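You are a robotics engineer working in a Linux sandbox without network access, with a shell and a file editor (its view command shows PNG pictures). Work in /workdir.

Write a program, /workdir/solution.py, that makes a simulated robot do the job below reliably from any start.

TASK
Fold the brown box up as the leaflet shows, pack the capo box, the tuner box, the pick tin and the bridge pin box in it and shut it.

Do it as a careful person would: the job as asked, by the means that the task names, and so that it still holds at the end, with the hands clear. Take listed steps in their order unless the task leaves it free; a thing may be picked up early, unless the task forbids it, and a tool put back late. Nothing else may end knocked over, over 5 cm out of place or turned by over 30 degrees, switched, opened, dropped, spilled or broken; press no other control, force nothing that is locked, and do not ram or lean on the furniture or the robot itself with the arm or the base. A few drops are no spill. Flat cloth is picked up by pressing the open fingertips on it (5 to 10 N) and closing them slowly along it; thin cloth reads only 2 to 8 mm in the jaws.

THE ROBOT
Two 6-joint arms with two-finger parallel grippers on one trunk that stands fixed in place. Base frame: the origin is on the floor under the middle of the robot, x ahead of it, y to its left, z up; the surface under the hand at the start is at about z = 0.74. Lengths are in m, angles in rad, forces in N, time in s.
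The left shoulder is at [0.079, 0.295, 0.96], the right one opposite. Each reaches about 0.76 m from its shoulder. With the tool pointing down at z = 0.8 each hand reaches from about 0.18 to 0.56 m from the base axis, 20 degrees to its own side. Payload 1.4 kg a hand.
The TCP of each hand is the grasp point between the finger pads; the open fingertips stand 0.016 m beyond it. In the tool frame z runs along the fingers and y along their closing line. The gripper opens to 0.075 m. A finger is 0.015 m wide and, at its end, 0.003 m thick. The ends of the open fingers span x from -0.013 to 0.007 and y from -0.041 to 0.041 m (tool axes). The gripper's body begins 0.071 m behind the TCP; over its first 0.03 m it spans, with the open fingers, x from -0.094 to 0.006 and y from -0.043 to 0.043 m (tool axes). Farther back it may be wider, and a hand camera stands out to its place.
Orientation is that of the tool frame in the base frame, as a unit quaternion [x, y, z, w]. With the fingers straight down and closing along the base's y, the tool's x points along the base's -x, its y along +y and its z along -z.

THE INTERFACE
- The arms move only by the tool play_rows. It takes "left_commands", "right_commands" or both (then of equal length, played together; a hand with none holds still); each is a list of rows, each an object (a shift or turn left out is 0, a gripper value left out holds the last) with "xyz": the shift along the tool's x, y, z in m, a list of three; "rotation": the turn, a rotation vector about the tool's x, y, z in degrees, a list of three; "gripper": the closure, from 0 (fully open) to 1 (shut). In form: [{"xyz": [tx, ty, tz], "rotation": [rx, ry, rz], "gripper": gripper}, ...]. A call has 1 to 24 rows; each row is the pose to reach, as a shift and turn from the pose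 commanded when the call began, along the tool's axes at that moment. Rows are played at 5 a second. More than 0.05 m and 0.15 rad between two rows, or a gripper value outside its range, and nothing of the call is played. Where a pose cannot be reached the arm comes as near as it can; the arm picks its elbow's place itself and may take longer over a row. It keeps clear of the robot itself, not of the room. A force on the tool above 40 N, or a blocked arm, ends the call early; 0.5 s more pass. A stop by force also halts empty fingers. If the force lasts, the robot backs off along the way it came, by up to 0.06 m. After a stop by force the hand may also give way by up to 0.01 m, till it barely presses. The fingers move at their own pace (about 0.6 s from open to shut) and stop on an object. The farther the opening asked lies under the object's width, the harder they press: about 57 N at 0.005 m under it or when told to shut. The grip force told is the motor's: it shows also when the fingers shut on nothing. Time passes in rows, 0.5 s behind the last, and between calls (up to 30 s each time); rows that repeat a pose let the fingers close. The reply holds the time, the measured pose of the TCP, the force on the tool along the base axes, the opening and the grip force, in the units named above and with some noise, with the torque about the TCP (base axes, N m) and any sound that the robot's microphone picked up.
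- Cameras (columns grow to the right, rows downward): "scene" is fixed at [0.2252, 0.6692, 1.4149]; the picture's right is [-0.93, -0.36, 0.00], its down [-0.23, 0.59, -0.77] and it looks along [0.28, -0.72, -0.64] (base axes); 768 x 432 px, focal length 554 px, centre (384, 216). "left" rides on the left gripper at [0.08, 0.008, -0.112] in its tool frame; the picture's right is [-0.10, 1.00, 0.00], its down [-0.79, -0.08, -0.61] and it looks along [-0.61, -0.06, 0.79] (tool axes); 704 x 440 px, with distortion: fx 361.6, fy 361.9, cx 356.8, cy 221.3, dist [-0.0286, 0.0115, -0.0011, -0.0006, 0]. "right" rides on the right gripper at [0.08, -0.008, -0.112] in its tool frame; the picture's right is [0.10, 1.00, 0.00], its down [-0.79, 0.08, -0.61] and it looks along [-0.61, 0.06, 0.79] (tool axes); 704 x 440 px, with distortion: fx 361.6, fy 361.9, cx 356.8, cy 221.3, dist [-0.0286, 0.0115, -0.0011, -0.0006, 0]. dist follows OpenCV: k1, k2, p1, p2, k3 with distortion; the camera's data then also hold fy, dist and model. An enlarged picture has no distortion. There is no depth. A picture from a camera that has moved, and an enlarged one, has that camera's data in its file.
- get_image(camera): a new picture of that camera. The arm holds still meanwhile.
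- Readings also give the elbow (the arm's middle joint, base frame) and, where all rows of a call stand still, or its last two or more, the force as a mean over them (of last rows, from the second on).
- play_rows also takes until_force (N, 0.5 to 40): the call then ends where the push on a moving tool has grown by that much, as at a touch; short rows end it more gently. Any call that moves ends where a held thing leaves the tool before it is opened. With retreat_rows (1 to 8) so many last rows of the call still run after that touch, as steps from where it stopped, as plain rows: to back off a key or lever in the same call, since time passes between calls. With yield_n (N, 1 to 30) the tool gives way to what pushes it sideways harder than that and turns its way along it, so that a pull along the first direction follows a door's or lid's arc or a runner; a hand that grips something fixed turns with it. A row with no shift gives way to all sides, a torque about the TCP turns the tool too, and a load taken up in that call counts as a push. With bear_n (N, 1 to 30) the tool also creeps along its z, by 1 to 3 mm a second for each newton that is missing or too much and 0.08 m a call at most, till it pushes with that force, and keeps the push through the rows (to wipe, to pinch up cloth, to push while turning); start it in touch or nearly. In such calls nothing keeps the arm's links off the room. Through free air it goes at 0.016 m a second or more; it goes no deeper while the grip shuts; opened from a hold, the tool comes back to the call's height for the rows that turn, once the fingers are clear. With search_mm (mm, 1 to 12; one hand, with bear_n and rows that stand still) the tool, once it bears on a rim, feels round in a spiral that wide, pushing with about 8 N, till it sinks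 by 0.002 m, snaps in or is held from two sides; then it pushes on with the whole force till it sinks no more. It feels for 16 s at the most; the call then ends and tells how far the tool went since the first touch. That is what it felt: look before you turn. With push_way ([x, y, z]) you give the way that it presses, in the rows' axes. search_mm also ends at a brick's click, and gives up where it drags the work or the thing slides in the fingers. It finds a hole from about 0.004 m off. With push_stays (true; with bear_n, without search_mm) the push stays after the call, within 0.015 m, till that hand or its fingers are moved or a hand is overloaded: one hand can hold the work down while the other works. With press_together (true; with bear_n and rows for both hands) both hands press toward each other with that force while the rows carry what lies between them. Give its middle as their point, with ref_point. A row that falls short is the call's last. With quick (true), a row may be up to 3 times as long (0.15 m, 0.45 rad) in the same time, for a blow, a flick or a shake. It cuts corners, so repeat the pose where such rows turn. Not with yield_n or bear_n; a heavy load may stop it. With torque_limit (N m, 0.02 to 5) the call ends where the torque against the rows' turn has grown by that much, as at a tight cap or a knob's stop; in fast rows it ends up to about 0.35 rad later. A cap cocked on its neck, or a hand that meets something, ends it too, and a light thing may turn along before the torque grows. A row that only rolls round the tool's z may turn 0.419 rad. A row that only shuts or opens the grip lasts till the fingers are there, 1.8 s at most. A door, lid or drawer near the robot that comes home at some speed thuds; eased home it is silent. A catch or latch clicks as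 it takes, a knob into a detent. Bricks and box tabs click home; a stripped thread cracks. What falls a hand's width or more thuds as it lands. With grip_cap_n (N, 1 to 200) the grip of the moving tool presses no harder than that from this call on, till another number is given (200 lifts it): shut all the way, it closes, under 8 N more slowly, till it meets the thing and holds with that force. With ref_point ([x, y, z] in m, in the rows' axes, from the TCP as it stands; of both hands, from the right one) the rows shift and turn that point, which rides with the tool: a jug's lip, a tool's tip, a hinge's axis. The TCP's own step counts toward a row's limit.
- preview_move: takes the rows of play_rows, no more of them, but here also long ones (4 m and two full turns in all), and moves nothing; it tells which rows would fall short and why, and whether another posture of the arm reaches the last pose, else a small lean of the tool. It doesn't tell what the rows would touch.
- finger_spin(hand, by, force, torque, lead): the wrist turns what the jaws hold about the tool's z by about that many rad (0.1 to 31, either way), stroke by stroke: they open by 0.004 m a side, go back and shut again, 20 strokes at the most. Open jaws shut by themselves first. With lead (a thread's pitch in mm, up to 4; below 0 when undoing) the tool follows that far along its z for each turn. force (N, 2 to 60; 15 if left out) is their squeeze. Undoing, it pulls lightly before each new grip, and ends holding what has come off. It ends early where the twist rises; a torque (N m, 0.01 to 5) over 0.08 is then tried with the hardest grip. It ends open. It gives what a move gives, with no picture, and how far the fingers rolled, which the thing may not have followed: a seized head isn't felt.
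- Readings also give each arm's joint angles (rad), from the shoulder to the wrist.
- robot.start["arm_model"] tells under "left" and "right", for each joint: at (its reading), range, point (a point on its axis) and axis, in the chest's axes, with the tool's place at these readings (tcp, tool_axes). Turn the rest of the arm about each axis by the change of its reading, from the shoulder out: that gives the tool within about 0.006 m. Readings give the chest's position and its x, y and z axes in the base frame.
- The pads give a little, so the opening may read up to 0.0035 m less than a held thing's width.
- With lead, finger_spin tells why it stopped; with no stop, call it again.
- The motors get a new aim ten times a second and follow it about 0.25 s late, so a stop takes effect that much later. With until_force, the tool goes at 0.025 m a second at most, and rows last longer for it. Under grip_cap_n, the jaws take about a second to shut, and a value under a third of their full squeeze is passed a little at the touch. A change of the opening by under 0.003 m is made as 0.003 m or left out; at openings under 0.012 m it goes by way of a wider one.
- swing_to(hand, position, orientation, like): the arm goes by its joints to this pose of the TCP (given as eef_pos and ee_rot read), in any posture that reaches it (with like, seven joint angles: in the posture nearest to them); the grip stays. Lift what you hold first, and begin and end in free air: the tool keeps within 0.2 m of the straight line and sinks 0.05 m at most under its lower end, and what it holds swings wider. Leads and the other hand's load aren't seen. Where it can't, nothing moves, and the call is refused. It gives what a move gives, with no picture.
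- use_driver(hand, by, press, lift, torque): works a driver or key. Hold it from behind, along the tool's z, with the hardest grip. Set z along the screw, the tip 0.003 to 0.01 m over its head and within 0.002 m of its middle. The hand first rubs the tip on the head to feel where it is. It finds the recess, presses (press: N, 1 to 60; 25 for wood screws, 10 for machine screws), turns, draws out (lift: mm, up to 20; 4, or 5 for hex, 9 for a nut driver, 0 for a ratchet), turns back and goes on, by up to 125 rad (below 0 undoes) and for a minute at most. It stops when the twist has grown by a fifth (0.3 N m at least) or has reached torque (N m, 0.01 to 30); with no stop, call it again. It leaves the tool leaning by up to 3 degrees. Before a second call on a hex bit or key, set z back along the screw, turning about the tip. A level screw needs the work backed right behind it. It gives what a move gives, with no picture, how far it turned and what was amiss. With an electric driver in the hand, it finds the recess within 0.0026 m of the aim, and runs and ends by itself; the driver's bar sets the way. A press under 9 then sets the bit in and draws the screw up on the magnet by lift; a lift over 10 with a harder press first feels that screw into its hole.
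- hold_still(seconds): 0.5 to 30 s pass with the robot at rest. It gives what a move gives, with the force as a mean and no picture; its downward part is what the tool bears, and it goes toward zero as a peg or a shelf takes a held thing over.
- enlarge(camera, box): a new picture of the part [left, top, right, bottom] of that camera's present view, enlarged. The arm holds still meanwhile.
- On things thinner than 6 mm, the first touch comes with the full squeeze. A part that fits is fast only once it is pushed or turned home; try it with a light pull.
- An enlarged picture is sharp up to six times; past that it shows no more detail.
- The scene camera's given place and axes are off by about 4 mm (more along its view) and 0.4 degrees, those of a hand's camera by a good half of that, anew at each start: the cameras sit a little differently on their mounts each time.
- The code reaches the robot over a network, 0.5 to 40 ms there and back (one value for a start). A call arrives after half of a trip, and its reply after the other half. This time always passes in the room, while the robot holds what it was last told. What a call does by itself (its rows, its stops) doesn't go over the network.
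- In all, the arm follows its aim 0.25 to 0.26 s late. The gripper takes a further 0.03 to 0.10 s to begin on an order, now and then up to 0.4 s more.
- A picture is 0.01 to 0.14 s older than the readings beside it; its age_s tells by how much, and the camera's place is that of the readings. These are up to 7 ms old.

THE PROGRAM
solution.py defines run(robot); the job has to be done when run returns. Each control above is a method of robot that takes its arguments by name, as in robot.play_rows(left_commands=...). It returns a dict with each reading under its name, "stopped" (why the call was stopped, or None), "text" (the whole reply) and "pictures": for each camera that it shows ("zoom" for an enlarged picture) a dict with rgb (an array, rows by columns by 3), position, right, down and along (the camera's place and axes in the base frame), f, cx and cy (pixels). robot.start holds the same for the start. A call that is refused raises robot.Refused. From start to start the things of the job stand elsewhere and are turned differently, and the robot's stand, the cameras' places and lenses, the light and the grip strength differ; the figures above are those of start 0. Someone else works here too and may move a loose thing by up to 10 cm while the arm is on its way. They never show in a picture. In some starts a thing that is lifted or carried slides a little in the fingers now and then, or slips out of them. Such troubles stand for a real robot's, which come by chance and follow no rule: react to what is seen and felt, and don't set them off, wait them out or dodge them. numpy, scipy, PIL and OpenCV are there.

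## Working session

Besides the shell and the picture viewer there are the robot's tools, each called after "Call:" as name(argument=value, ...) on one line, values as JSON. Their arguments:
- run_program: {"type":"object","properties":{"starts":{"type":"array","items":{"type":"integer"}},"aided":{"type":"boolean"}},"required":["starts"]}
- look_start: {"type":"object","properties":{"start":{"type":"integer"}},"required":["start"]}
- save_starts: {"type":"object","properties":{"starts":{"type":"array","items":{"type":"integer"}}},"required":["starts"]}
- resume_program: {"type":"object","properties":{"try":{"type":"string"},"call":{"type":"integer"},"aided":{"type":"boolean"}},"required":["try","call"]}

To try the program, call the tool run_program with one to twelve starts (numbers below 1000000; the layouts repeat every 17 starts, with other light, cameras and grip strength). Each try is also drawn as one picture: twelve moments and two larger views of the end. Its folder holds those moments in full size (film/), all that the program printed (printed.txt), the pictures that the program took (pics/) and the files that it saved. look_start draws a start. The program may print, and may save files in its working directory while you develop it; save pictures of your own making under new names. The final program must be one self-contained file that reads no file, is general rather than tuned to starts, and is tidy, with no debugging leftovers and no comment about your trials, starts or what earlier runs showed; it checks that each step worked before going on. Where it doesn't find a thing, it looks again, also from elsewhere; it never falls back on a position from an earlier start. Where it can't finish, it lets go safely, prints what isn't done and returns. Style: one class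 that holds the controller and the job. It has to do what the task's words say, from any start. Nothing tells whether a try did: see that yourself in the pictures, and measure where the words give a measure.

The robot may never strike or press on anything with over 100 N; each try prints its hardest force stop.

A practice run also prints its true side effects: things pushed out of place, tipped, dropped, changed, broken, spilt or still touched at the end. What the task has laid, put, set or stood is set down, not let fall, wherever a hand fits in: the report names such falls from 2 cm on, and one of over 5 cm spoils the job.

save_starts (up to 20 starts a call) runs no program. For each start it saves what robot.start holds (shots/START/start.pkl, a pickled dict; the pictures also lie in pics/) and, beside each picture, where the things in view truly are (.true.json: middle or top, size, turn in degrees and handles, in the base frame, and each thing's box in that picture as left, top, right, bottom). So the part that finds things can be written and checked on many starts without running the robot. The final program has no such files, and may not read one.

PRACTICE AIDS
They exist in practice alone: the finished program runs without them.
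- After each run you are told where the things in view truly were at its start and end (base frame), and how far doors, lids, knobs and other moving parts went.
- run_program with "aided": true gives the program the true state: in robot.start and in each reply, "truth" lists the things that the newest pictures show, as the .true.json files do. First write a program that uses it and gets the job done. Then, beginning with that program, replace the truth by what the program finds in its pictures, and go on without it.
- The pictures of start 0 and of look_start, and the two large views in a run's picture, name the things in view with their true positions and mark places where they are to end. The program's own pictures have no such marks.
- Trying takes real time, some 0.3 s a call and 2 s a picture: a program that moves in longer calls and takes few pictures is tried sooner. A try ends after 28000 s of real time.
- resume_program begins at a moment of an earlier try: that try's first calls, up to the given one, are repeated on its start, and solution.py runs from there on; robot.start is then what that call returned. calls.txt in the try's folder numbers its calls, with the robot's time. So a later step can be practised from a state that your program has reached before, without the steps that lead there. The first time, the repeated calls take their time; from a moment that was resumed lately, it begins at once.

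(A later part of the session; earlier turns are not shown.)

View /workdir/tmp/m.png

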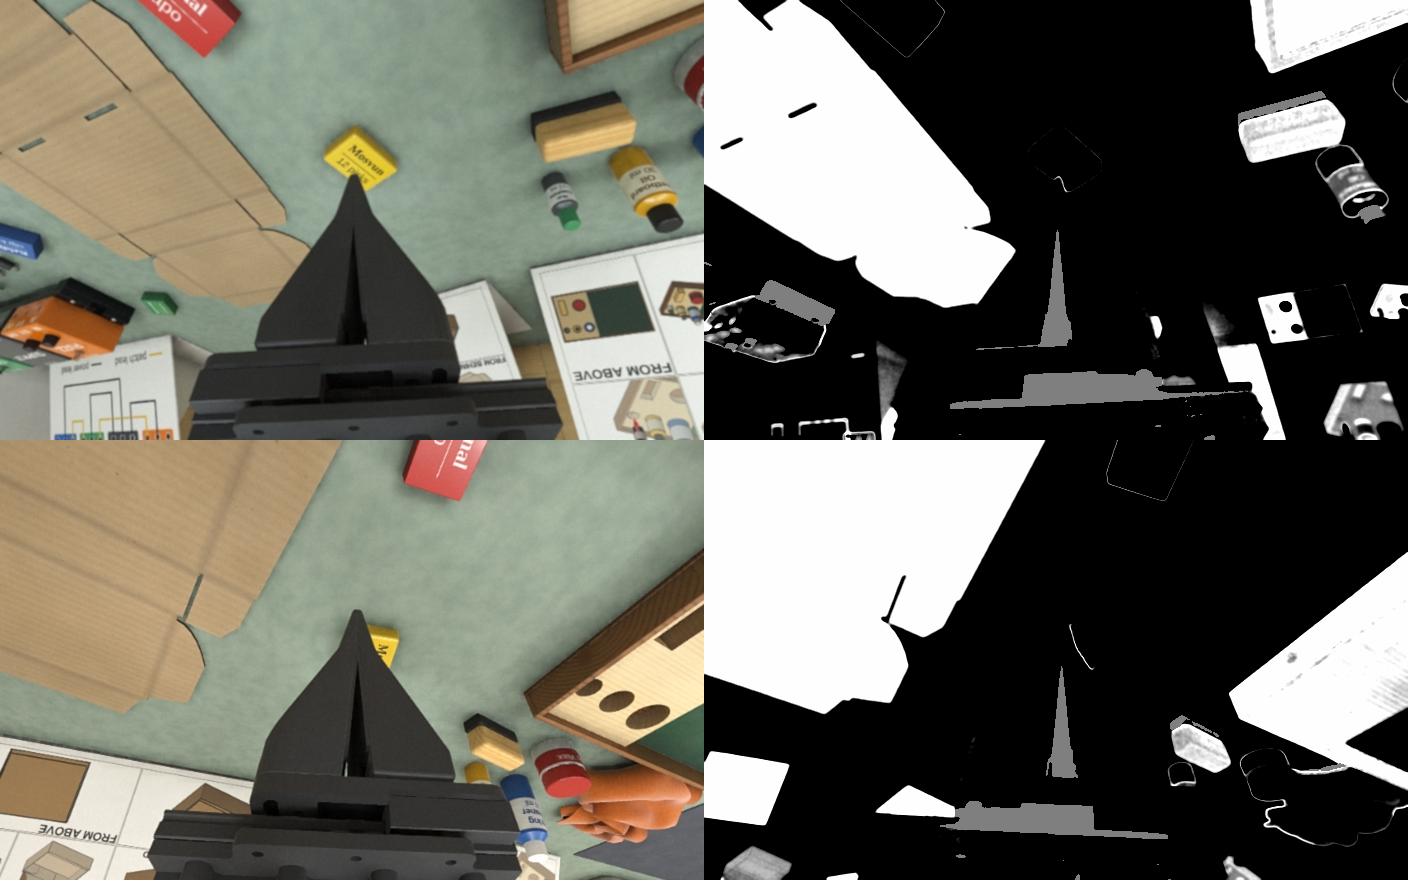

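```bash
cd /workdir; wc -l fin/*.py; cat tools/build.sh; cat fin/1geo.py
```

```text
  498 fin/1geo.py
  105 fin/2poses.py
  865 fin/3class.py
  169 fin/9dev.py
    2 fin/opts.py
 1639 total
#!/bin/sh
# build.sh [dev]: the final program, or with the development wrapper
cd /workdir; cat fin/1geo.py fin/2poses.py fin/3class.py > solution.py
for f in "$@"; do cat fin/$f.py >> solution.py; done
python3 -m py_compile solution.py
"""Folds the brown mailer box as its leaflet shows, packs the four small things into it and shuts it.

The arms are first calibrated on the flat blank. After every step both hand cameras look at the box,
and a model of its fifteen panels is fitted to the pictures; that tells where the box is and what is
left to do.

Box frame: u runs from the front wall to the lid, v to the left, z up from the table. Spots on the box
are given in mm, poses in m, folds in degrees. Moves are written for the left hand (s = 1) and are
mirrored for the right one (s = -1).
"""
from contextlib import suppress

import cv2
import numpy as np
from scipy.ndimage import map_coordinates
from scipy.optimize import least_squares
from scipy.spatial.transform import Rotation

# ---------------------------------------------------------------------------------------- the robot
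HAND = {1: "left", -1: "right"}
TABLE = 0.74
BODY = 0.166  # how far ahead the robot's body hangs over the table
TOUCH = TABLE + 0.0016  # where a fingertip seems to be that presses lightly on the blank
DOWN = np.diag([-1.0, 1.0, -1.0])
MIRROR = np.diag([1.0, -1.0, 1.0, 1.0])
LIMITS = np.array([(-2.583, 3.019), (-1.536, 2.059), (0.035, 3.054), (-1.536, 1.536), (0.035, 3.107), (-2.059, 2.059)])
# The soft joints: stiffness (N m/rad), friction and sag (a fixed part and a part per N m), play and flex (per N m).
GAIN = np.array([80.0, 80, 80, 10, 10, 10])
STICK = np.radians([(0.26, 0.33, 0.75, 0.57, 0.55, 0.62), (0, 0.09, 0, 0.3, 0.9, 0)])
SAG = np.radians([(0.05, 0.15, -0.08, -0.1, 0.05, 0.05), (0, -0.03, 0, 0, -0.4, 0)])
PLAY = np.radians([0.17, 0.06, 0.02, 0.05, 0.04, 0.03])
FLEX = np.radians([0, 0.1, 0.05, 0.5, 0.4, 0])
MASSES = ((1.47, (0, 0, 0.13)), (0.98, (0.12, 0, 0.05)), (0.47, (0.03, 0, -0.05)), (0.4, (0, 0, 0)), (0.7, (-0.04, 0, -0.09)))
STRAIN = 0.112  # the farthest that a command may lie beyond the tool, lest the arm count as blocked
OPEN = 75
TIP = np.array([0.0005, 0, 0.015])
CORNER = np.array([0.006, 0, 0.015])
SLACK = (0, 0, 0)
# A finger from tip to root (mm): the tool's z, the x of its far edge, its thickness.
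FINGER = np.array([(15, -5, 2.5), (-12, -29, 6), (-33, -52, 14), (-44, -72, 20), (-52, -94, 24), (-62, -94, 24)])
# Capsules round an arm (mm): link, both ends, radius, and whether it rides on the fingers.
SHELL = ((4, (3, 1, 12), (0, 12, -52), 8, 1), (4, (-3, 1, 12), (-88, 12, -52), 8, 1), (4, (2, 12, -62), (-90, 12, -62), 14, 1),
         (4, (-44, -22, -80), (-44, 22, -80), 26, 0), (4, (-44, 0, -95), (-44, 0, -170), 32, 0),
         (4, (-44, 0, -123), (80, 0, -121), 9, 0), (4, (86, 0, -119), (88, 0, -122), 22, 0),
         (2, (-8, 0, 0), (9, 0, -60), 46, 0), (2, (6, 0, -50), (68, 0, -77), 37, 0), (1, (0, 0, 60), (250, 0, 62), 42, 0))
# Views for the calibration: the spot looked at (mm from the middle of the work place) and the hand's lean.
CALIBRATION = ((0, 20, 8, 8, 20), (40, 0, 45, 12, 0), (0, 0, 25, 10, -45), (-40, 30, 5, 30, 0), (-20, 20, 15, 35, 85),
               (40, 20, 6, 12, 115), (0, 0, 32, -3, 85), (60, 30, 38, 20, 45))

# ------------------------------------------------------------------------------------------ the box
HALF = 1.4  # half the card's thickness; the creases lie at that depth
# Panel: its parent, a point and the axis of their crease, its outline on the flat blank (left half, or left one of a pair).
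PANELS = {
    "floor": (None, None, None, [(-69.1, 0), (-69.1, 86.5), (69, 86.5), (69, 0)]),
    "front": ("floor", (-69.1, 0), (0, 1), [(-69.1, 0), (-69.1, 86.6), (-114.1, 86.6), (-114.1, 0)]),
    "top": ("front", (-114.1, 0), (0, 1), [(-114.1, 0), (-114.1, 82.6), (-120.9, 82.6), (-120.9, 0)]),
    "inner": ("top", (-120.9, 0), (0, 1), [(-120.9, 0), (-120.9, 82.6), (-162.3, 79.7), (-162.3, 64.5), (-165.2, 63),
                                           (-165.2, 31), (-162.3, 29), (-162.3, 0)]),
    "back": ("floor", (69, 0), (0, -1), [(69, 0), (69, 85.2), (114, 85.2), (114, 0)]),
    "lid": ("back", (114, 0), (0, -1), [(114, 0), (114, 81.8), (240, 81.8), (240, 0)]),
    "tuck": ("lid", (240, 0), (0, -1), [(240, 0), (240, 76.1), (276, 63.8), (276, 0)]),
    "side": ("floor", (0, 86.5), (1, 0), [(-65.7, 86.5), (-65.7, 130), (65.7, 130), (65.7, 86.5)]),
    "fear": ("side", (-65.7, 0), (0, 1), [(-65.7, 88.7), (-123.3, 88.7), (-123.3, 118.2), (-103.5, 128.1), (-65.7, 128.1)]),
    "bear": ("side", (65.7, 0), (0, -1), [(65.7, 88.7), (117.1, 88.7), (117.1, 118.2), (97.3, 128.1), (65.7, 128.1)]),
    "wing": ("lid", (0, 81.8), (1, 0), [(119.7, 81.8), (121.4, 87.5), (126, 94.1), (134.3, 101.9), (145.7, 109.7),
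                                        (159.2, 116.9), (219.2, 116.9), (233, 81.8)]),
}
PARTS = [(name, s) for name, panel in PANELS.items() for s in ((1, -1) if panel[3][0][1] else (0,))]
CREASES = PARTS[1:]
ROLLING = 0.405  # the least x of the box that leaves a hand room before its front wall
# Least and greatest x, y and yaw at which the arms work best on the flat blank, and on the tray's lid.
STATIONS = (((0.39, -0.04, -4), (0.405, 0.04, 4)), ((0.376, -0.03, -1), (0.384, 0.03, 1)))
# Thing: its size, the direction of its hue against the mat's (degrees) and the least strength of that hue, its row in the box.
ROWS = FORE, AFT = -26, 23
THINGS = {"capo box": ((72, 36, 18), 0, 0.32, FORE), "tuner box": ((62, 40, 18), 115, 0.28, AFT),
          "pick tin": ((55, 40, 16), 287, 0.5, AFT), "bridge pin box": ((50, 36, 16), 217, 0.2, FORE)}


# ----------------------------------------------------------------------------------------- geometry
def turn(vector):
    return cv2.Rodrigues(np.array(vector, float))[0]


def rot(axis, deg):
    return turn(np.radians(deg) * np.eye(3)["xyz".index(axis)])


def rotvec(r):
    return Rotation.from_matrix(r).as_rotvec()


def pose(p=(0, 0, 0), r=np.eye(3)):
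    t = np.eye(4)
    t[:3, :3], t[:3, 3] = r, p
    return t


def inv(t):
    return pose(-t[:3, :3].T @ t[:3, 3], t[:3, :3].T)


def carry(t, points):
    return np.asarray(points, float) @ t[:3, :3].T + t[:3, 3]


def nudged(t, step):
    return t @ pose(step[:3], turn(step[3:6]))


def between(a, b):
    """Shift and turn from one pose to another, along the first one's axes."""
    d = inv(a) @ b
    return np.r_[d[:3, 3], rotvec(d[:3, :3])]


def blend(a, b, share):
    return nudged(a, share * between(a, b))


def lying(x, y, yaw):
    return pose((x, y, TABLE), rot("z", yaw))


def place_of(t):
    return np.array([t[0, 3], t[1, 3], np.degrees(np.arctan2(t[1, 0], t[0, 0]))])


def mirrored(s, t):
    return MIRROR @ t @ MIRROR if s < 0 else t


def lean(side=0, front=0, spin=0):
    """Axes of a left hand that leans to its own side and to the front; spin 90 turns its camera to its own side."""
    return rot("y", -front) @ rot("x", -side) @ rot("z", -spin) @ DOWN


def at(spot, axes, point=TIP):
    """The tool pose with these axes that puts a point of the tool on a spot (mm)."""
    return pose(np.array(spot) / 1000 - axes @ point, axes)


def moved(t, u=0, v=0, z=0):
    return pose(np.array([u, v, z]) / 1000) @ t


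def drawn_back(t, mm):
    return t @ pose((0, 0, -mm / 1000))


def viewing(spot, axes, mm):
    """The tool pose with these axes whose camera sees a spot from that far, clear of the fingers."""
    return at(spot, axes, (0.08, 0.008, -0.112) + rot("y", -22)[:, 2] * mm / 1000)


def to(goal=None, push=None, gap=None):
    """A way point: pose, push (N, then N m) and opening (mm); what is left out stays as it was."""
    return goal, push, gap


def links(s, q):
    """Frames of upper arm, forearm, wrist, palm and tool for an arm's six joint angles."""
    d = np.degrees(q)
    upper = pose((0.06, 0.3 * s, 0.96), rot("z", -s * d[0])) @ pose((0.02, 0, 0), rot("y", d[1]))
    fore = upper @ pose((0, 0, 0.264), rot("y", d[2] - 90))
    wrist = fore @ pose((0.245, 0, 0.06), rot("y", d[3] - 90))
    palm = wrist @ pose((0, 0, -0.074), rot("x", s * (d[4] - 90)))
    return upper, fore, wrist, palm, palm @ pose(r=rot("z", s * d[5])) @ pose((-0.044, 0, -0.1663), DOWN)


def corrected(s, q, errors):
    """The tool's pose for joint angles, given the errors of the joints and of the shoulder's place."""
    return pose(errors[12:]) @ links(s, q + errors[:6])[-1]


def joints_for(s, t):
    """Joint angles for a tool pose, and their least margin (rad) to a limit; below 0 it is out of reach."""
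    w = carry(t, (-0.044, 0, -0.1663)) - (0.06, 0.3 * s, 0.96)
    bearing = np.arctan2(w[1], w[0])
    m = rot("z", -np.degrees(bearing)) @ t[:3, :3] @ DOWN
    pitch, yaw, roll = np.arctan2(m[0, 2], m[2, 2]), -np.arcsin(np.clip(m[1, 2], -1, 1)), np.arctan2(m[1, 0], m[1, 1])
    x, z = np.hypot(w[0], w[1]) - 0.02 + 0.074 * np.sin(pitch), w[2] + 0.074 * np.cos(pitch)
    a, b, span = 0.264, np.hypot(0.245, 0.06), np.hypot(x, z)
    bend = np.arccos(np.clip((span ** 2 - a * a - b * b) / (2 * a * b), -1, 1))
    shoulder = np.arctan2(x, z) - np.arctan2(b * np.sin(bend), a + b * np.cos(bend))
    elbow = bend + np.arctan2(0.06, 0.245)
    q = np.array([-s * bearing, shoulder, elbow, pitch + np.pi - shoulder - elbow, np.pi / 2 + s * yaw, s * roll])
    return q, min((q - LIMITS[:, 0]).min(), (LIMITS[:, 1] - q).min(), 5 * (a + b - 0.012 - span))


def within(s, q):
    """The tool pose at these joint angles, cut to what the arm can take."""
    return links(s, np.clip(q, LIMITS[:, 0] + (0.01, 0.01, 0.55, 0.01, 0.05, 0.01), LIMITS[:, 1] - 0.01))[-1]


def torques(s, q, push=np.zeros(6)):
    """Joint torques of the arm's own weight, and those that make a force and moment at the fingertips."""
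    frames = upper, fore, wrist, palm, tool = links(s, q)
    points = np.array([(0.06, 0.3 * s, 0.96), upper[:3, 3], fore[:3, 3], wrist[:3, 3], palm[:3, 3], palm[:3, 3]])
    axes = np.array([(0, 0, -s), upper[:3, 1], upper[:3, 1], upper[:3, 1], s * palm[:3, 0], s * palm[:3, 2]])
    weight = np.zeros(6)
    for i, (frame, (mass, middle)) in enumerate(zip(frames, MASSES)):
        arm = carry(frame, middle) - points
        weight[:i + 2] -= 9.81 * mass * (axes[:, 0] * arm[:, 1] - axes[:, 1] * arm[:, 0])[:i + 2]
    return weight, np.cross(axes, carry(tool, TIP) - points) @ push[:3] + axes @ push[3:]


def finger_points(gap, which=(1, -1)):
    """Points along the fingers' edges, in the tool frame."""
    z = np.r_[np.arange(15, -33, -1.0), np.arange(-33, -63, -3.0)]
    far, thick = (np.interp(-z, -FINGER[:, 0], FINGER[:, k]) for k in (1, 2))
    return np.vstack([np.column_stack([x + 0 * z, side * (gap / 2 + depth), z])
                      for side in which for x in (6, far, (6 + far) / 2) for depth in (0 * z, thick)]) / 1000


def hand_points(gap):
    """Points on the fingers, the gripper's body and the camera."""
    body = [(x, y, -75) for x in range(-94, 7, 20) for y in (-43, 0, 43)]
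    camera = [(x, y, -112 + z) for x in (30, 65, 105) for y in (-22, 22) for z in (-20, 8)]
    return np.vstack([finger_points(gap)[::4], np.array(body + camera) / 1000])


def shell(s, q, gap):
    """Ends and radii of the capsules round an arm."""
    frames = links(s, q)
    parts = [(carry(frames[link], (np.array([a, b]) + (0, rides * gap / 2, 0)) * (1, side, 1) / 1000), radius / 1000)
             for link, a, b, radius, rides in SHELL for side in (1, -1)[:1 + rides]]
    return np.array([part[0] for part in parts]), np.array([part[1] for part in parts])


def folded(name, folds):
    """Carries the flat blank's points of a (left) panel to their place at these folds."""
    parent, point, axis, _ = PANELS[name]
    if parent is None:
        return np.eye(4)
    p, r = np.array([*point, HALF]) / 1000, turn(np.radians(folds.get(name, 0)) * np.array([*axis, 0]))
    return folded(parent, folds) @ pose(p - r @ p, r)


def outline(name):
    points = np.array(PANELS[name][3], float)
    return points if points[0, 1] else np.vstack([points[1:-1], points[-2:0:-1] * (1, -1)])


def inside(polygon, points):
    a, b, x, y = polygon, np.roll(polygon, -1, 0), points[:, :1], points[:, 1:2]
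    edge = a[:, 0] + (y - a[:, 1]) * (b[:, 0] - a[:, 0]) / (b[:, 1] - a[:, 1] + 1e-12)
    return (((a[:, 1] > y) != (b[:, 1] > y)) & (x < edge)).sum(1) % 2 == 1


def standoff(name, folds, points):
    """How far (mm) the nearest of these points stands off a panel's outer face."""
    local = carry(inv(folded(name, folds)), points) * 1000
    return -local[inside(outline(name), local), 2].max(initial=-99)


def against(name, folds, spot, axes, gap=0.0, finger=0, clear=0.0):
    """The tool pose with a fingertip over a spot of a panel, and that finger just touching the panel's outer face."""
    frame = folded(name, folds)
    t = frame @ at((*spot, 0), frame[:3, :3].T @ axes, TIP + (0, finger * (gap / 2 + 1) / 1000, 0))
    off = standoff(name, folds, carry(t, finger_points(gap, (finger,) if finger else (1, -1))))
    return moved(t, *frame[:3, 2] * (min(off, 0) - clear))


def inward(name, folds):
    """The way (box frame) in which a push folds a panel further."""
    return folded(name, folds)[:3, 2]


def panel_frames(box, folds):
    """Frames of all panels, from the box's pose and the angles of its creases."""
    sides = {s: {name: angle for (name, side), angle in folds.items() if side in (0, s)} for s in (1, 0, -1)}
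    return [box @ (MIRROR if s < 0 else np.eye(4)) @ folded(name, sides[s]) for name, s in PARTS]


def rim(name):
    """Points round a panel's edge (m) and the outward directions there."""
    corners, points, ways = outline(name), [], []
    for a, b in zip(corners, np.roll(corners, -1, 0)):
        length = np.linalg.norm(b - a)
        way = np.array([a[1] - b[1], b[0] - a[0]]) / length
        way *= -1 if inside(corners, ((a + b) / 2 + 0.2 * way)[None])[0] else 1
        for share in np.arange(2.5, length - 2, 4) / length:
            points.append((*(a + share * (b - a)), HALF))
            ways.append((*way, 0))
    return np.array(points) / 1000, np.array(ways)


OUTLINES = [outline(name) for name, _ in PARTS]
CORNERS = [np.column_stack([corners, np.full(len(corners), HALF)]) / 1000 for corners in OUTLINES]
RIMS = [rim(name) for name, _ in PARTS]


# ----------------------------------------------------------------------------------------- pictures
def camera_pose(picture):
    u, _, v = np.linalg.svd(np.column_stack([picture[axis] for axis in ("right", "down", "along")]))
    return pose(picture["position"], u @ v)


def pixels(view, points):
    local = carry(inv(view["pose"]), points)
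    return local[..., :2] / np.maximum(local[..., 2:], 0.01) * view["focal"] + view["centre"]


def rays(view, spots):
    return np.column_stack([(spots - view["centre"]) / view["focal"], np.ones(len(spots))]) @ view["pose"][:3, :3].T


def sample(image, spots):
    return map_coordinates(image, [spots[..., 1], spots[..., 0]], order=1)


def fill(mask, spots, value=1):
    cv2.fillPoly(mask, [np.round(np.clip(spots, -4000, 4000) * 8).astype(np.int32)], value, shift=3)


def hull(spots):
    return cv2.convexHull(spots.astype(np.float32))[:, 0]


def view_of(picture, where):
    """A picture without distortion, its colours told against the green mat's, and how like card each pixel is."""
    focal, centre = np.array([picture["f"], picture.get("fy") or picture["f"]]), np.array([picture["cx"], picture["cy"]])
    rgb = np.asarray(picture["rgb"], np.float32)
    if picture.get("dist") is not None:
        rgb = cv2.undistort(rgb, np.vstack([np.column_stack([np.diag(focal), centre]), (0, 0, 1)]), np.array(picture["dist"]))
    rgb = cv2.GaussianBlur(rgb, (0, 0), 0.8) + 4
    hue, light = np.log(rgb[..., ::2] / rgb[..., 1:2]), rgb.mean(2)
    mat = (hue.mean(2) < -0.075) & (hue.mean(2) > -0.2) & (abs(hue[..., 0] + 0.08) < 0.13) & (light > 60)
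    green = np.median(hue[mat], 0) if mat.sum() > 2000 else np.array([-0.1, -0.12])
    hue -= green
    depth = np.clip((hue - (0.24, -0.12)) @ (0.16, -0.26) / 0.093, 0, 1)
    off = np.linalg.norm(hue - (0.24, -0.12) - depth[..., None] * (0.16, -0.26), axis=2)
    card = np.clip((0.12 - off) / 0.05, -1, 1) * (light > 38)
    bare = (np.linalg.norm(hue, axis=2) < 0.1) & (light > 0.4 * np.median(light))
    other = cv2.morphologyEx(np.float32(~bare & (card < 0)), cv2.MORPH_OPEN, np.ones((5, 5)))
    return dict(pose=where, focal=focal, centre=centre, hue=hue, white=-green @ (1, 1j), light=light, card=np.float32(card), bare=np.float32(bare),
                other=other, free=np.ones_like(light))


def cluttered(views, points):
    """Which points may lie in something other than the box: one picture shows such a thing there, and none the bare mat."""
    bare, other = (np.any([sample(view[kind], pixels(view, points)) > 0.5 for view in views], 0) for kind in ("bare", "other"))
    return other & ~bare


def hits(frames, origin, ways):
    """How far along each ray every panel is met."""
    found = np.full((len(frames), len(ways)), np.inf)
    for k, (frame, corners) in enumerate(zip(frames, OUTLINES)):
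        start, way = carry(inv(frame), origin) * 1000, ways @ frame[:3, :3] * 1000
        far = (HALF - start[2]) / (way[:, 2] + 1e-9)
        met = (far > 0) & inside(corners + 0.4 * np.sign(corners - corners.mean(0)), start + far[:, None] * way)
        found[k, met] = far[met]
    return found


def covered(views, frames):
    """How well the panels' shadows in the pictures cover the card and nothing else."""
    corners, total = [carry(frame, points) for frame, points in zip(frames, CORNERS)], 0
    for view in views:
        card = view["card"][::2, ::2]
        mask = np.zeros(card.shape, np.uint8)
        for spots in np.split(pixels(view, np.vstack(corners)) / 2, np.cumsum([len(c) for c in corners])[:-1]):
            fill(mask, spots)
        total += cv2.sumElems(cv2.multiply(card, mask, dtype=cv2.CV_32F))[0]
    return total


def contour(view, frames, reach):
    """The model's outline in a picture: panel and place of each point, its normal, and where card ends near it (else nan)."""
    owner = np.concatenate([np.full(len(points), k) for k, (points, _) in enumerate(RIMS)])
    local, ways = (np.vstack(part) for part in zip(*RIMS))
    axes, origins = np.array(frames)[owner, :3, :3], np.array(frames)[owner, :3, 3]

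    def seen(points):
        return pixels(view, np.einsum("nij,nj->ni", axes, points) + origins)
    middle = seen(local)
    along = seen(local + np.cross(ways, (0, 0, 0.001))) - middle
    normal = along[:, ::-1] * (1, -1) / np.linalg.norm(along, axis=1)[:, None]
    normal *= np.sign(((seen(local + 0.001 * ways) - middle) * normal).sum(1))[:, None]
    local[:, 2] += np.sign(((seen(local + (0, 0, 0.001)) - middle) * normal).sum(1)) * HALF / 1000
    spots = seen(local)
    keep = np.all([sample(view["free"], spots + d * normal) > 0.99 for d in (-4, 0, 4)], 0)
    for d in (1.5, 4):
        keep &= np.isinf(hits(frames, view["pose"][:3, 3], rays(view, spots + d * normal)).min(0))
    owner, local, spots, normal = owner[keep], local[keep], spots[keep], normal[keep]
    steps = np.arange(-reach - 3, reach + 3.1, 0.5)
    line = spots[:, None] + steps[:, None] * normal[:, None]
    red, card, steps = sample(view["hue"][..., 0], line), sample(view["card"], line), steps[6:-6]
    drop = (red[:, 4:-8] - red[:, 8:-4]) * (card[:, :-12] > -0.5) * (card[:, 12:] < 0)
    best = np.argmax(drop * np.exp(-0.5 * (steps / reach) ** 2), 1)
    near = np.maximum(drop, 0) ** 2 * (abs(steps - steps[best, None]) < 1.6)
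    shift = np.where(near.max(1, initial=0) > 0.07 ** 2, near @ steps / (near.sum(1) + 1e-9), np.nan)
    return owner, local, normal, spots + shift[:, None] * normal


def misses(view, frames, marks):
    """How far (pixels) the model's outline points lie off the edges that were found for them."""
    owner, local, normal, found = marks
    frames = np.array(frames)[owner]
    return ((pixels(view, np.einsum("nij,nj->ni", frames[:, :3, :3], local) + frames[:, :3, 3]) - found) * normal).sum(1)


def fitted(model, start, spread, reaches):
    """Fits the numbers of a model (they give views and panel frames) to the edges.

    Gives the numbers, their inverse covariance in units of the spread, and each panel's share of outline found."""
    x = np.zeros(len(start))
    for reach in reaches:
        views, frames = model(start + x * spread)
        marks = [contour(view, frames, reach) for view in views]

        def errors(numbers):
            views, frames = model(start + numbers * spread)
            return np.concatenate([misses(view, frames, mark) for view, mark in zip(views, marks)])
        error = errors(x)
        found = np.isfinite(error)
        slope = np.column_stack([errors(x + 0.01 * e) - error for e in np.eye(len(x))])[found] / 0.01
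        error, step = error[found], np.zeros(len(x))
        for _ in range(6):
            weight = 1 / (max(0.6, reach / 5) ** 2 + (error + slope @ step) ** 2) / 2
            sureness = (slope.T * weight) @ slope + np.eye(len(x))
            step = -np.linalg.solve(sureness, slope.T @ (weight * error) + x)
        x += step
    owner, good = np.concatenate([mark[0] for mark in marks]), abs(np.nan_to_num(errors(x), nan=9)) < 1.5
    return start + x * spread, sureness, [np.bincount(owner, share, len(PARTS)) for share in (good, None)]


def find_blank(view):
    """Where the flat blank lies by one picture: x, y, yaw, and the share of it that is seen to match."""
    cell, best = 0.004, (0.4, 0, 0, -1)
    x, y = np.meshgrid(np.arange(-0.15, 1.0, cell), np.arange(-0.65, 0.65, cell), indexing="ij")
    table = sample(view["card"], pixels(view, np.dstack([x, y, np.full_like(x, TABLE + 0.003)])))
    for yaw in np.arange(-44, 45, 2):
        shape = np.zeros((161, 161), np.uint8)
        for frame, corners in zip(panel_frames(lying(0, 0, yaw), {}), CORNERS):
            fill(shape, carry(frame, corners)[:, 1::-1] / cell + 80)
        score = cv2.matchTemplate(table, 2 * shape.astype(np.float32) - cv2.dilate(shape, np.ones((13, 13))), cv2.TM_CCORR)
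        i, j = np.unravel_index(score.argmax(), score.shape)
        if score[i, j] / shape.sum() > best[3]:
            best = (x[i + 80, 0], y[0, j + 80], yaw, score[i, j] / shape.sum())
    return best


def searched(score, start, steps, ranges):
    """The numbers that score best: each is tried over its range, if it has one, and in ever finer steps."""
    best, top = np.array(start, float), score(start)
    for fineness in (1, 1, 0.4, 0.4, 0.15):
        for k, step in enumerate(steps):
            for values in (ranges[k] * (fineness == 1), best[k] + fineness * step * np.array([-2, -1, 1, 2] if step else [])):
                for value in values:
                    trial = np.r_[best[:k], value, best[k + 1:]]
                    gain = score(trial) - top
                    if gain > 0:
                        best, top = trial, top + gain
    return best


def block(place, size):
    return carry(place, [np.multiply(size, (x, y, z)) / 1000 for x in (-0.5, 0.5) for y in (-0.5, 0.5) for z in (0, 1)])


def patches(view, name):
    """Outlines of the patches in a thing's colour: as it is, and as glare fades it toward white."""
    _, shade, strength, _ = THINGS[name]
    hue, way = view["hue"] @ (1, 1j), np.exp(1j * np.radians(shade))
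    colour, white = hue / way, view["white"]
    pure = (colour.real > strength) & (abs(colour.imag) < 0.36 * colour.real)
    faded = (hue - white) * abs(2 * strength * way - white) / (2 * strength * way - white)
    faded = (faded.real > -0.05) & (abs(faded.imag) < 0.06 + 0.25 * faded.real) & (abs(hue) > 0.11)
    for mask in (pure, pure | faded):
        mask = np.uint8(mask & (view["light"] > 12) & (view["free"] > 0))
        mask = cv2.morphologyEx(cv2.morphologyEx(mask, cv2.MORPH_CLOSE, np.ones((3, 3))), cv2.MORPH_OPEN, np.ones((3, 3)))
        for patch in cv2.findContours(mask, cv2.RETR_EXTERNAL, cv2.CHAIN_APPROX_SIMPLE)[0]:
            x, y, width, height = cv2.boundingRect(patch)
            if pure[y:y + height, x:x + width].mean() > 0.05:
                yield hull(patch[:, 0])


def find_thing(view, name):
    """The patch of a picture that is most like a thing: its misfit (mm), its pose, and its size as it lies."""
    length, width, height = THINGS[name][0]
    ways = np.array([(np.cos(a), np.sin(a)) for a in np.linspace(0, 2 * np.pi, 32, endpoint=False)]).T
    eye, best = view["pose"][:3, 3], (np.inf, None, None)
    for spots in patches(view, name):
        ray = rays(view, (spots.min(0) + spots.max(0))[None] / 2)[0]
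        far = (TABLE + 0.01 - eye[2]) / ray[2]
        middle, mm = eye + far * ray, 1000 * far / view["focal"][0]
        if not (far > 0 and 0.1 < middle[0] < 0.8 and abs(middle[1]) < 0.6 and 400 < cv2.contourArea(spots) * mm ** 2 < 6000):
            continue
        for size, doubt in (((length, width, height), 0), ((length, height, width), 0.6)):
            def errors(x):
                over = (spots @ ways).max(0) - (pixels(view, block(lying(*x), size)) @ ways).max(0)
                return (over - np.clip(over.mean(), -1, 2)) * mm
            for yaw in (0, 60, 120):
                fit = least_squares(errors, (*middle[:2], yaw), x_scale=(0.001, 0.001, 2), method="lm", max_nfev=60)
                best = min(best, (doubt + np.sqrt(np.mean(fit.fun ** 2)), lying(*fit.x), size), key=lambda match: match[0])
    return best
```

```bash
cd /workdir; cat fin/2poses.py; cat fin/9dev.py; cat tools/ed.py
```

```text
# -------------------------------------------------------------- the left hand's poses on the box (mm)
def on_floor(z, v=22):
    """A fingertip on the floor."""
    return at((0, v, z), lean(31, 10))


def on_blank_edge(tilt, out=0, up=0):
    """A pad on the edge of the flat blank, which is tipped up about the far side's crease."""
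    v, z = (216.5 + out) * rot("z", tilt)[:2, 0]
    return at((-20, v - 86.5, z + up), lean(6 - tilt / 4, 3 + 0.4 * tilt), CORNER + (0, OPEN / 2000, 0))


def on_side(angle, force):
    """The outer finger under a side wall, folding it."""
    gap, folds = np.interp(angle, (30, 70, 109, 135), (24, 14, 14, 20)), {"side": angle}
    t = against("side", folds, (0, 118), lean(np.interp(angle, (15, 90, 140, 160), (52, 35, 30, 22)), 12), gap, 1)
    return to(moved(t, z=max(0, 6 - 1000 * carry(t, TIP + (0, gap / 2000, 0))[2])), force * inward("side", folds), gap)


def on_ear(name, angle, force=0, clear=0, up=0):
    """The shut fingers on an ear of the upright side wall."""
    folds = {"side": 86, name: angle}
    u, leaning, spins = (105, (8, 19), (0, 50, 60)) if name == "bear" else (-105, (6, 10), (105, 75, 60))
    t = against(name, folds, (u, 112), lean(*leaning, np.interp(angle, (0, 90, 150), spins)), clear=clear)
    return to(moved(t, z=up), force * inward(name, folds), 0)


def beside_wall(angle, force=0, clear=0, up=0):
    """The shut fingers on the outside of the upright side wall."""
    t = against("side", {"side": angle}, (0, 112), lean(8, 15), clear=clear)
    return to(moved(t, z=up), force * inward("side", {"side": angle}), 0)


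def side_grip(u=40, tilt=0):
    """Jaws across the upright side wall; tilt tips the box up about that wall's foot."""
    return folded("side", {"side": 89 - tilt}) @ at((u, 108.5, HALF), rot("x", -90) @ lean(0, 21))


def inner_grip(front=0, top=0, inner=0):
    return folded("inner", {"front": front, "top": top, "inner": inner}) @ at((-142, 46, HALF), rot("y", -90) @ lean(22, 0, 90))


def profile(front, top, inner, high, low):
    """Outer points (u, z): that high on the front wall, its top's two corners, that far along the inner wall."""
    folds = {"front": front, "top": top, "inner": inner}
    spots = (("front", -69.1 - high), ("front", -114.1), ("top", -120.9), ("inner", -120.9 - low))
    return np.array([1000 * carry(folded(name, folds), (u / 1000, 0, 0))[::2] for name, u in spots])


def jaws(point, tilt, gap, push=SLACK):
    """Jaws across the front wall, the rear fingertip at a point (u, z)."""
    return to(at((point[0], 42, point[1]), rot("y", -tilt) @ lean(18, 0, 90), TIP + (0, gap / 2000, 0)), push, gap)


def raising(front, force=0, clear=0):
    """The shut fingers under the front wall."""
    points, (across, along) = profile(front, 2, 57, 36, 0), rot("z", 27).T[:2, :2]
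    tip = points[0] + across * (((points[:3] - points[0]) @ across - (2.5, 3.5, 4)).min() - clear)
    return jaws(tip + max(0, 8 - tip[1]) * along / along[1], 27, 0, force * rot("y", -min(35, 90 - front))[:, 0])


def rolling(front, top, inner, tilt, loose, push=SLACK, clear=0):
    """One finger before the front wall and one on the inner wall."""
    points, total = profile(front, top, inner, 0, 30), front + top + inner
    across, wall, face = (rot("z", angle)[:2, 0] for angle in (tilt, 90 - front, 90 - total))
    tip = points[3] - face * (clear + 2.5 * max(0, np.sin(np.radians(total - tilt))))
    return jaws(tip, tilt, max(0, (tip - points[0]) @ wall / (across @ wall) + loose), push)


def on_top(z, force=0, v=50):
    """The shut fingers over the top of the rolled front wall."""
    return to(at((-63, v, z), lean(22, 3)), (0.1 * force, -0.15 * force, -force), 0)


def front_grip():
    return at((-65.7, 55, 22), lean(30, -2, 90))


def lid_grip(name, folds, spot, side=42, off=0):
    """Jaws across the lid or one of its flaps, coming from the side."""
    return folded(name, folds) @ at((*spot, HALF + off), rot("y", 90) @ lean(side, 0, 90))


def under_lid(back, lid, force=0):
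    """The lower finger under the lid's wing, raising the back wall."""
    folds, share = {"back": back, "lid": lid}, np.clip((back + lid - 15) / 70, 0, 1)
    axes = blend(pose(r=lean(52, 18)), pose(r=lean(42, 0, 90)), share)[:3, :3]
    return to(against("wing", folds, (165 + 23 * share, 100), axes, 32, 1), force * inward("wing", folds), 32)


def straddling(back, lid):
    """Open jaws with one finger behind the back wall and the other on the lid."""
    folds, points = {"back": back, "lid": lid}, finger_points(OPEN, (-1,))
    poses = [against("back", folds, (105, 0), lean(57, 0, spin), OPEN, 1) for spin in range(0, 90, 2)]
    return poses[max(0, np.argmax([standoff("lid", folds, carry(t, points)) < 0 for t in poses]) - 1)]


def on_tuck(lid, tuck, clear=0):
    return against("tuck", {"back": 90, "lid": lid, "tuck": tuck}, (264, 0), lean(22, 35, 90), clear=clear)


def on_lid(lid, clear=0):
    return against("lid", {"back": 90, "lid": lid}, (226, 0), lean(22, 20, 90), clear=clear)


# ================================================================================ development wrapper
import glob, pickle, time as _time, traceback
QUIET = False
exec(open("/workdir/fin/opts.py").read())
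NAMES = {"left side": ("side", 1), "right side": ("side", -1), "left front ear": ("fear", 1), "right front ear": ("fear", -1),
         "left back ear": ("bear", 1), "right back ear": ("bear", -1), "front wall": ("front", 0), "wall top": ("top", 0),
         "inner wall": ("inner", 0), "back wall": ("back", 0), "lid": ("lid", 0), "left lid wing": ("wing", 1), "right lid wing": ("wing", -1),
         "lid flap": ("tuck", 0)}


LOG, _print = open("log.txt", "w"), print


def print(*a, **k):
    _print(*a, **k, file=LOG, flush=True)
    if not QUIET or str(a[0]).startswith(("Trouble", "Gave", "The box", "end", "TRIES", "stop", "no state")): _print(*a, **k)


def short(c):
    return {1: "L", -1: "R", 0: ""}[c[1]] + c[0]


class Dev(BoxPacker):
    calls, trace, truths, troubles = 0, False, {}, ()

    def call(self, control, **arguments):
        self.calls += 1
        reply = super().call(control, **arguments)
        for line in reply["text"].split("\n"):
            if "heard" in line or "short by" in line and control != "preview_move": print("   >> call %d t=%.1f" % (self.calls, reply["time"]), line[:150])
        if reply["stopped"]: print("   >> call %d t=%.1f stopped:" % (self.calls, reply["time"]), reply["stopped"][:110])
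        return reply

    def truth(self):
        out = {}
        for t in self.last.get("truth") or []:
            n = t["name"]
            if n == "brown box": out["box"] = np.array([*t["centre"], (t["yaw"] + 90 + 90) % 180 - 90, t["tilt"]])
            elif n.startswith("brown box") and "now" in t: out[NAMES.get(n[10:], (n[10:], 0))] = t["now"]
            elif n in THINGS: out[n] = np.array([*t["centre"], t["yaw"], t["tilt"]])
        return out

    def state(self, label=""):
        T = self.truth()
        b = T.get("box")
        print(label, "c%d t=%.0f" % (self.calls, self.last["time"]), "" if b is None else "box %.0f %.0f z%.0f yaw %.0f tilt %.0f" % (*(1000 * b[:3]), *b[3:]),
              " ".join("%s=%.0f" % (short(c), T[c]) for c in T if isinstance(c, tuple) and abs(T[c]) > 1.5 and (not WATCH or c[0] in WATCH)))

    def tell(self, s):
        t = self.local(s, self.tool(s))
        return "%s tip %s err %s gap %.1f" % (HAND[s][0], (carry(t, TIP) * 1000).round(0), ((carry(t, TIP) - carry(self.here(s), TIP)) * 1000).round(0), self.opening(s))

    def move(self, s, mine, others=(), **options):
        super().move(s, mine, others, **options)
        if self.trace:
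            line = traceback.extract_stack()[-2]
            self.state("  %s:%d" % (line.name, line.lineno))
            print("        ", self.tell(1), "|", self.tell(-1))
            if SNAP and line.name != "travel": self.zoom()

    def zoom(self, w=300):
        c = self.scene
        d = carry(self.box, (0.02, 0, 0.03)) - c["position"]; z = d @ c["along"]
        x, y = c["cx"] + c["f"] * (d @ c["right"]) / z, c["cy"] + c["f"] * (d @ c["down"]) / z
        x, y = np.clip(x, w / 2, 768 - w / 2), np.clip(y, w * .28, 432 - w * .28)
        self.calls += 1
        self.robot.enlarge(camera="scene", box=[int(x - w / 2), int(y - w * .28), int(x + w / 2), int(y + w * .28)])

    def calibrate(self):
        t0 = _time.process_time()
        super().calibrate()
        print("calibrated t=%.0f cpu %.1f" % (self.last["time"], _time.process_time() - t0), "box", (place_of(self.box) * (1000, 1000, 1)).round(1))
        for s in HAND:
            e = self.errors[s]
            print("  ", HAND[s], np.degrees(e[:6]).round(1), (1000 * e[6:9]).round(1), np.degrees(e[9:12]).round(2), (1000 * e[12:]).round(1))

    def look(self):
        keep = {k: v for k, v in vars(self).items() if k not in ("robot", "views", "last", "trace")}
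        keep["last"] = {k: v for k, v in self.last.items() if k != "pictures"}
        pickle.dump(keep, open("state_%d_%.2f.pkl" % (self.calls, self.last["time"]), "wb"))
        resume, t0 = self.calls, _time.process_time()
        super().look()
        T = self.truth()
        text = " ".join("%s=%.0f%s" % (short(c), self.folds[c], "(%.0f)" % T[c] if c in T and abs(T[c] - self.folds[c]) > 3 else "")
                        for c in CREASES if abs(self.folds[c]) > 3 or abs(T.get(c, 0)) > 3)
        p = place_of(self.box) * (1000, 1000, 1)
        off = "" if "box" not in T else " off %.0f %.0f %.0f" % tuple(p - T["box"][[0, 1, 3]] * (1000, 1000, 1))
        text = " ".join("%s=%.0f%s" % (short(c), self.folds[c], "(%.0f)" % T[c] if c in T and abs(T[c] - self.folds[c]) > 2 else "")
                        for c in CREASES if (c[0] in self.worked and max(abs(self.folds[c]), abs(T.get(c, 0))) > 3) or abs(T.get(c, self.folds[c]) - self.folds[c]) > 10)
        print("  look[%d] t=%.0f box %.0f %.0f %.0f%s %s" % (resume, self.last["time"], *p, off, text))

    def find(self, name):
        s, view = super().find(name)
        T, p = self.truth().get(name), self.things[name]
        print("   found", HAND[s], (place_of(p[0]) * (1000, 1000, 1)).round(0), p[1], "true", None if T is None else (T * (1000, 1000, 1000, 1, 1)).round(0))
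        return s, view

    def plan(self, s, name, views):
        c = self.calls
        result = super().plan(s, name, views)
        hold, width, slot = result or (None,) * 3
        print("   previews", self.calls - c)
        if hold is not None: print("   plan", "width", width, "tool z", hold[:3, 2].round(2), "slot", (place_of(inv(self.box) @ slot) * (1000, 1000, 1)).round(0), "z %.0f" % (1000 * (slot[2, 3] - TABLE)))
        return result

    def inspect(self, s):
        super().inspect(s)
        T = self.truth()
        for name in THINGS:
            if name in self.things or name in T:
                est = (place_of(inv(self.box) @ self.things[name][0]) * (1000, 1000, 1)).round(0) if name in self.things else None
                true = None
                if name in T and "box" in T:
                    true = np.r_[1000 * carry(inv(lying(*T["box"][[0, 1, 3]])), T[name][:3]), (T[name][3] - T["box"][3]) % 180, T[name][4]].round(0)
                if self.packed(name) or (true is not None and abs(true[1]) < 90): print("   inspect", name, est, self.packed(name), "true", true)

    def attempt(self, name, step, *arguments):
        if any(name.startswith(k) and max(1, self.tries.count(name)) >= (STOP[k] if isinstance(STOP, dict) else STOP_AT) for k in STOP): raise SystemExit("stop before " + name)
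        print("== %s %s" % (name, "" if not arguments or isinstance(arguments[0], str) else "%+.0f" % arguments[0]))
        self.trace = any(name.startswith(t) for t in TRACE)
        result = super().attempt(name, step, *arguments)
        if not result: self.troubles += (name,)
        self.trace = False
        return result

    def run(self):
        if self.robot.start["time"] < 0.5:
            self.scene = {k: v for k, v in self.robot.start["pictures"]["scene"].items() if k != "rgb"}
            return super().run()
        try:
            self.work()
            print("The box is folded, packed and shut.")
        except RuntimeError as trouble:
            print("Gave up:", trouble)


def run(robot):
    np.set_printoptions(suppress=True, linewidth=200)
    if robot.start["time"] < 0.5:
        packer = Dev(robot)
    else:
        for f in sorted(glob.glob("/workdir/runs/*/state_[0-9]*_*.pkl"), reverse=True):
            if abs(float(f.split("_")[-1][:-4]) - robot.start["time"]) > 1.5: continue
            keep = pickle.load(open(f, "rb"))
            if np.allclose(keep["last"]["left_joint angles"], robot.start["left_joint angles"], atol=0.012) and np.allclose(keep["last"]["right_joint angles"], robot.start["right_joint angles"], atol=0.012):
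                print("state", f[14:]); break
        else:
            for camera in ("left", "right", "scene"): robot.get_image(camera=camera)
            robot.enlarge(camera="scene", box=[250, 0, 650, 225])
            return print("no state for", robot.start["text"][:1500])
        packer = Dev.__new__(Dev)
        vars(packer).update(keep, robot=robot, views=[])
        packer.last = {**keep["last"], **robot.start}
        vars(packer).pop("trace", None)
        if isinstance(packer.tries, dict): packer.tries, packer.lifted = [k for k, v in packer.tries.items() for _ in range(v)], {}
        if "seen" not in keep:
            older = [g for g in glob.glob(f.rsplit("/", 1)[0] + "/state_*") if int(g.split("_")[-2]) < int(f.split("_")[-2])]
            packer.seen = np.array(list((pickle.load(open(max(older, key=lambda g: int(g.split("_")[-2])), "rb")) if older else keep)["folds"].values()))
        if "stages" not in keep: packer.stages, packer.worked = ["tray_steps", "lid_steps", "packing_steps", "shutting_steps"], {c[0] for c in packer.worked}
    try:
        exec(PATCH, {**globals(), "packer": packer, "robot": robot})
        packer.run()
    except SystemExit as e:
        print(e)
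    packer.state("end")
    print("TRIES", {k: packer.tries.count(k) for k in packer.tries if packer.tries.count(k) > 1}, "troubles", packer.troubles)
    LOG.close()
import re
class Ed:
    def __init__(s,p): s.p='/workdir/fin/'+p; s.t=open(s.p).read()
    def sub(s,a,b,n=1):
        assert s.t.count(a)>=1,a
        assert n!=1 or s.t.count(a)==1,('many',a)
        s.t=s.t.replace(a,b); s.save()
    def method(s,name,new):
        m=re.search(r'    def %s\(self.*?(?=\n    def |\n    # ---|\n\n\ndef )'%name,s.t,re.S); assert m,name
        s.t=s.t[:m.start()]+new.rstrip('\n')+('\n' if new else '')+s.t[m.end()+(0 if new else 1):]; s.save()
    def func(s,name,new):
        m=re.search(r'\ndef %s\(.*?(?=\n\n\n|\Z)'%name,s.t,re.S); assert m,name
        s.t=s.t[:m.start()]+('\n'+new.strip('\n') if new else '')+s.t[m.end()+(0 if new else 2):]
        s.t=s.t.rstrip('\n')+'\n'; s.save()
    def before(s,name,new):
        s.sub('    def %s(self'%name,new.rstrip('\n')+'\n\n    def %s(self'%name)
    def save(s): open(s.p,'w').write(s.t)
G,P,C,D=Ed('1geo.py'),Ed('2poses.py'),Ed('3class.py'),Ed('9dev.py')
def opts(STOP=(),AT=1,TRACE=(),SNAP=False,WATCH=(),PATCH=''):
    open('/workdir/fin/opts.py','w').write('STOP, STOP_AT, TRACE, SNAP, WATCH, PATCH = %r, %r, %r, %r, %r, %r\n'%(STOP,AT,TRACE,SNAP,WATCH,PATCH))
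def build():
    import os; os.system('sh /workdir/tools/build.sh 9dev')
```

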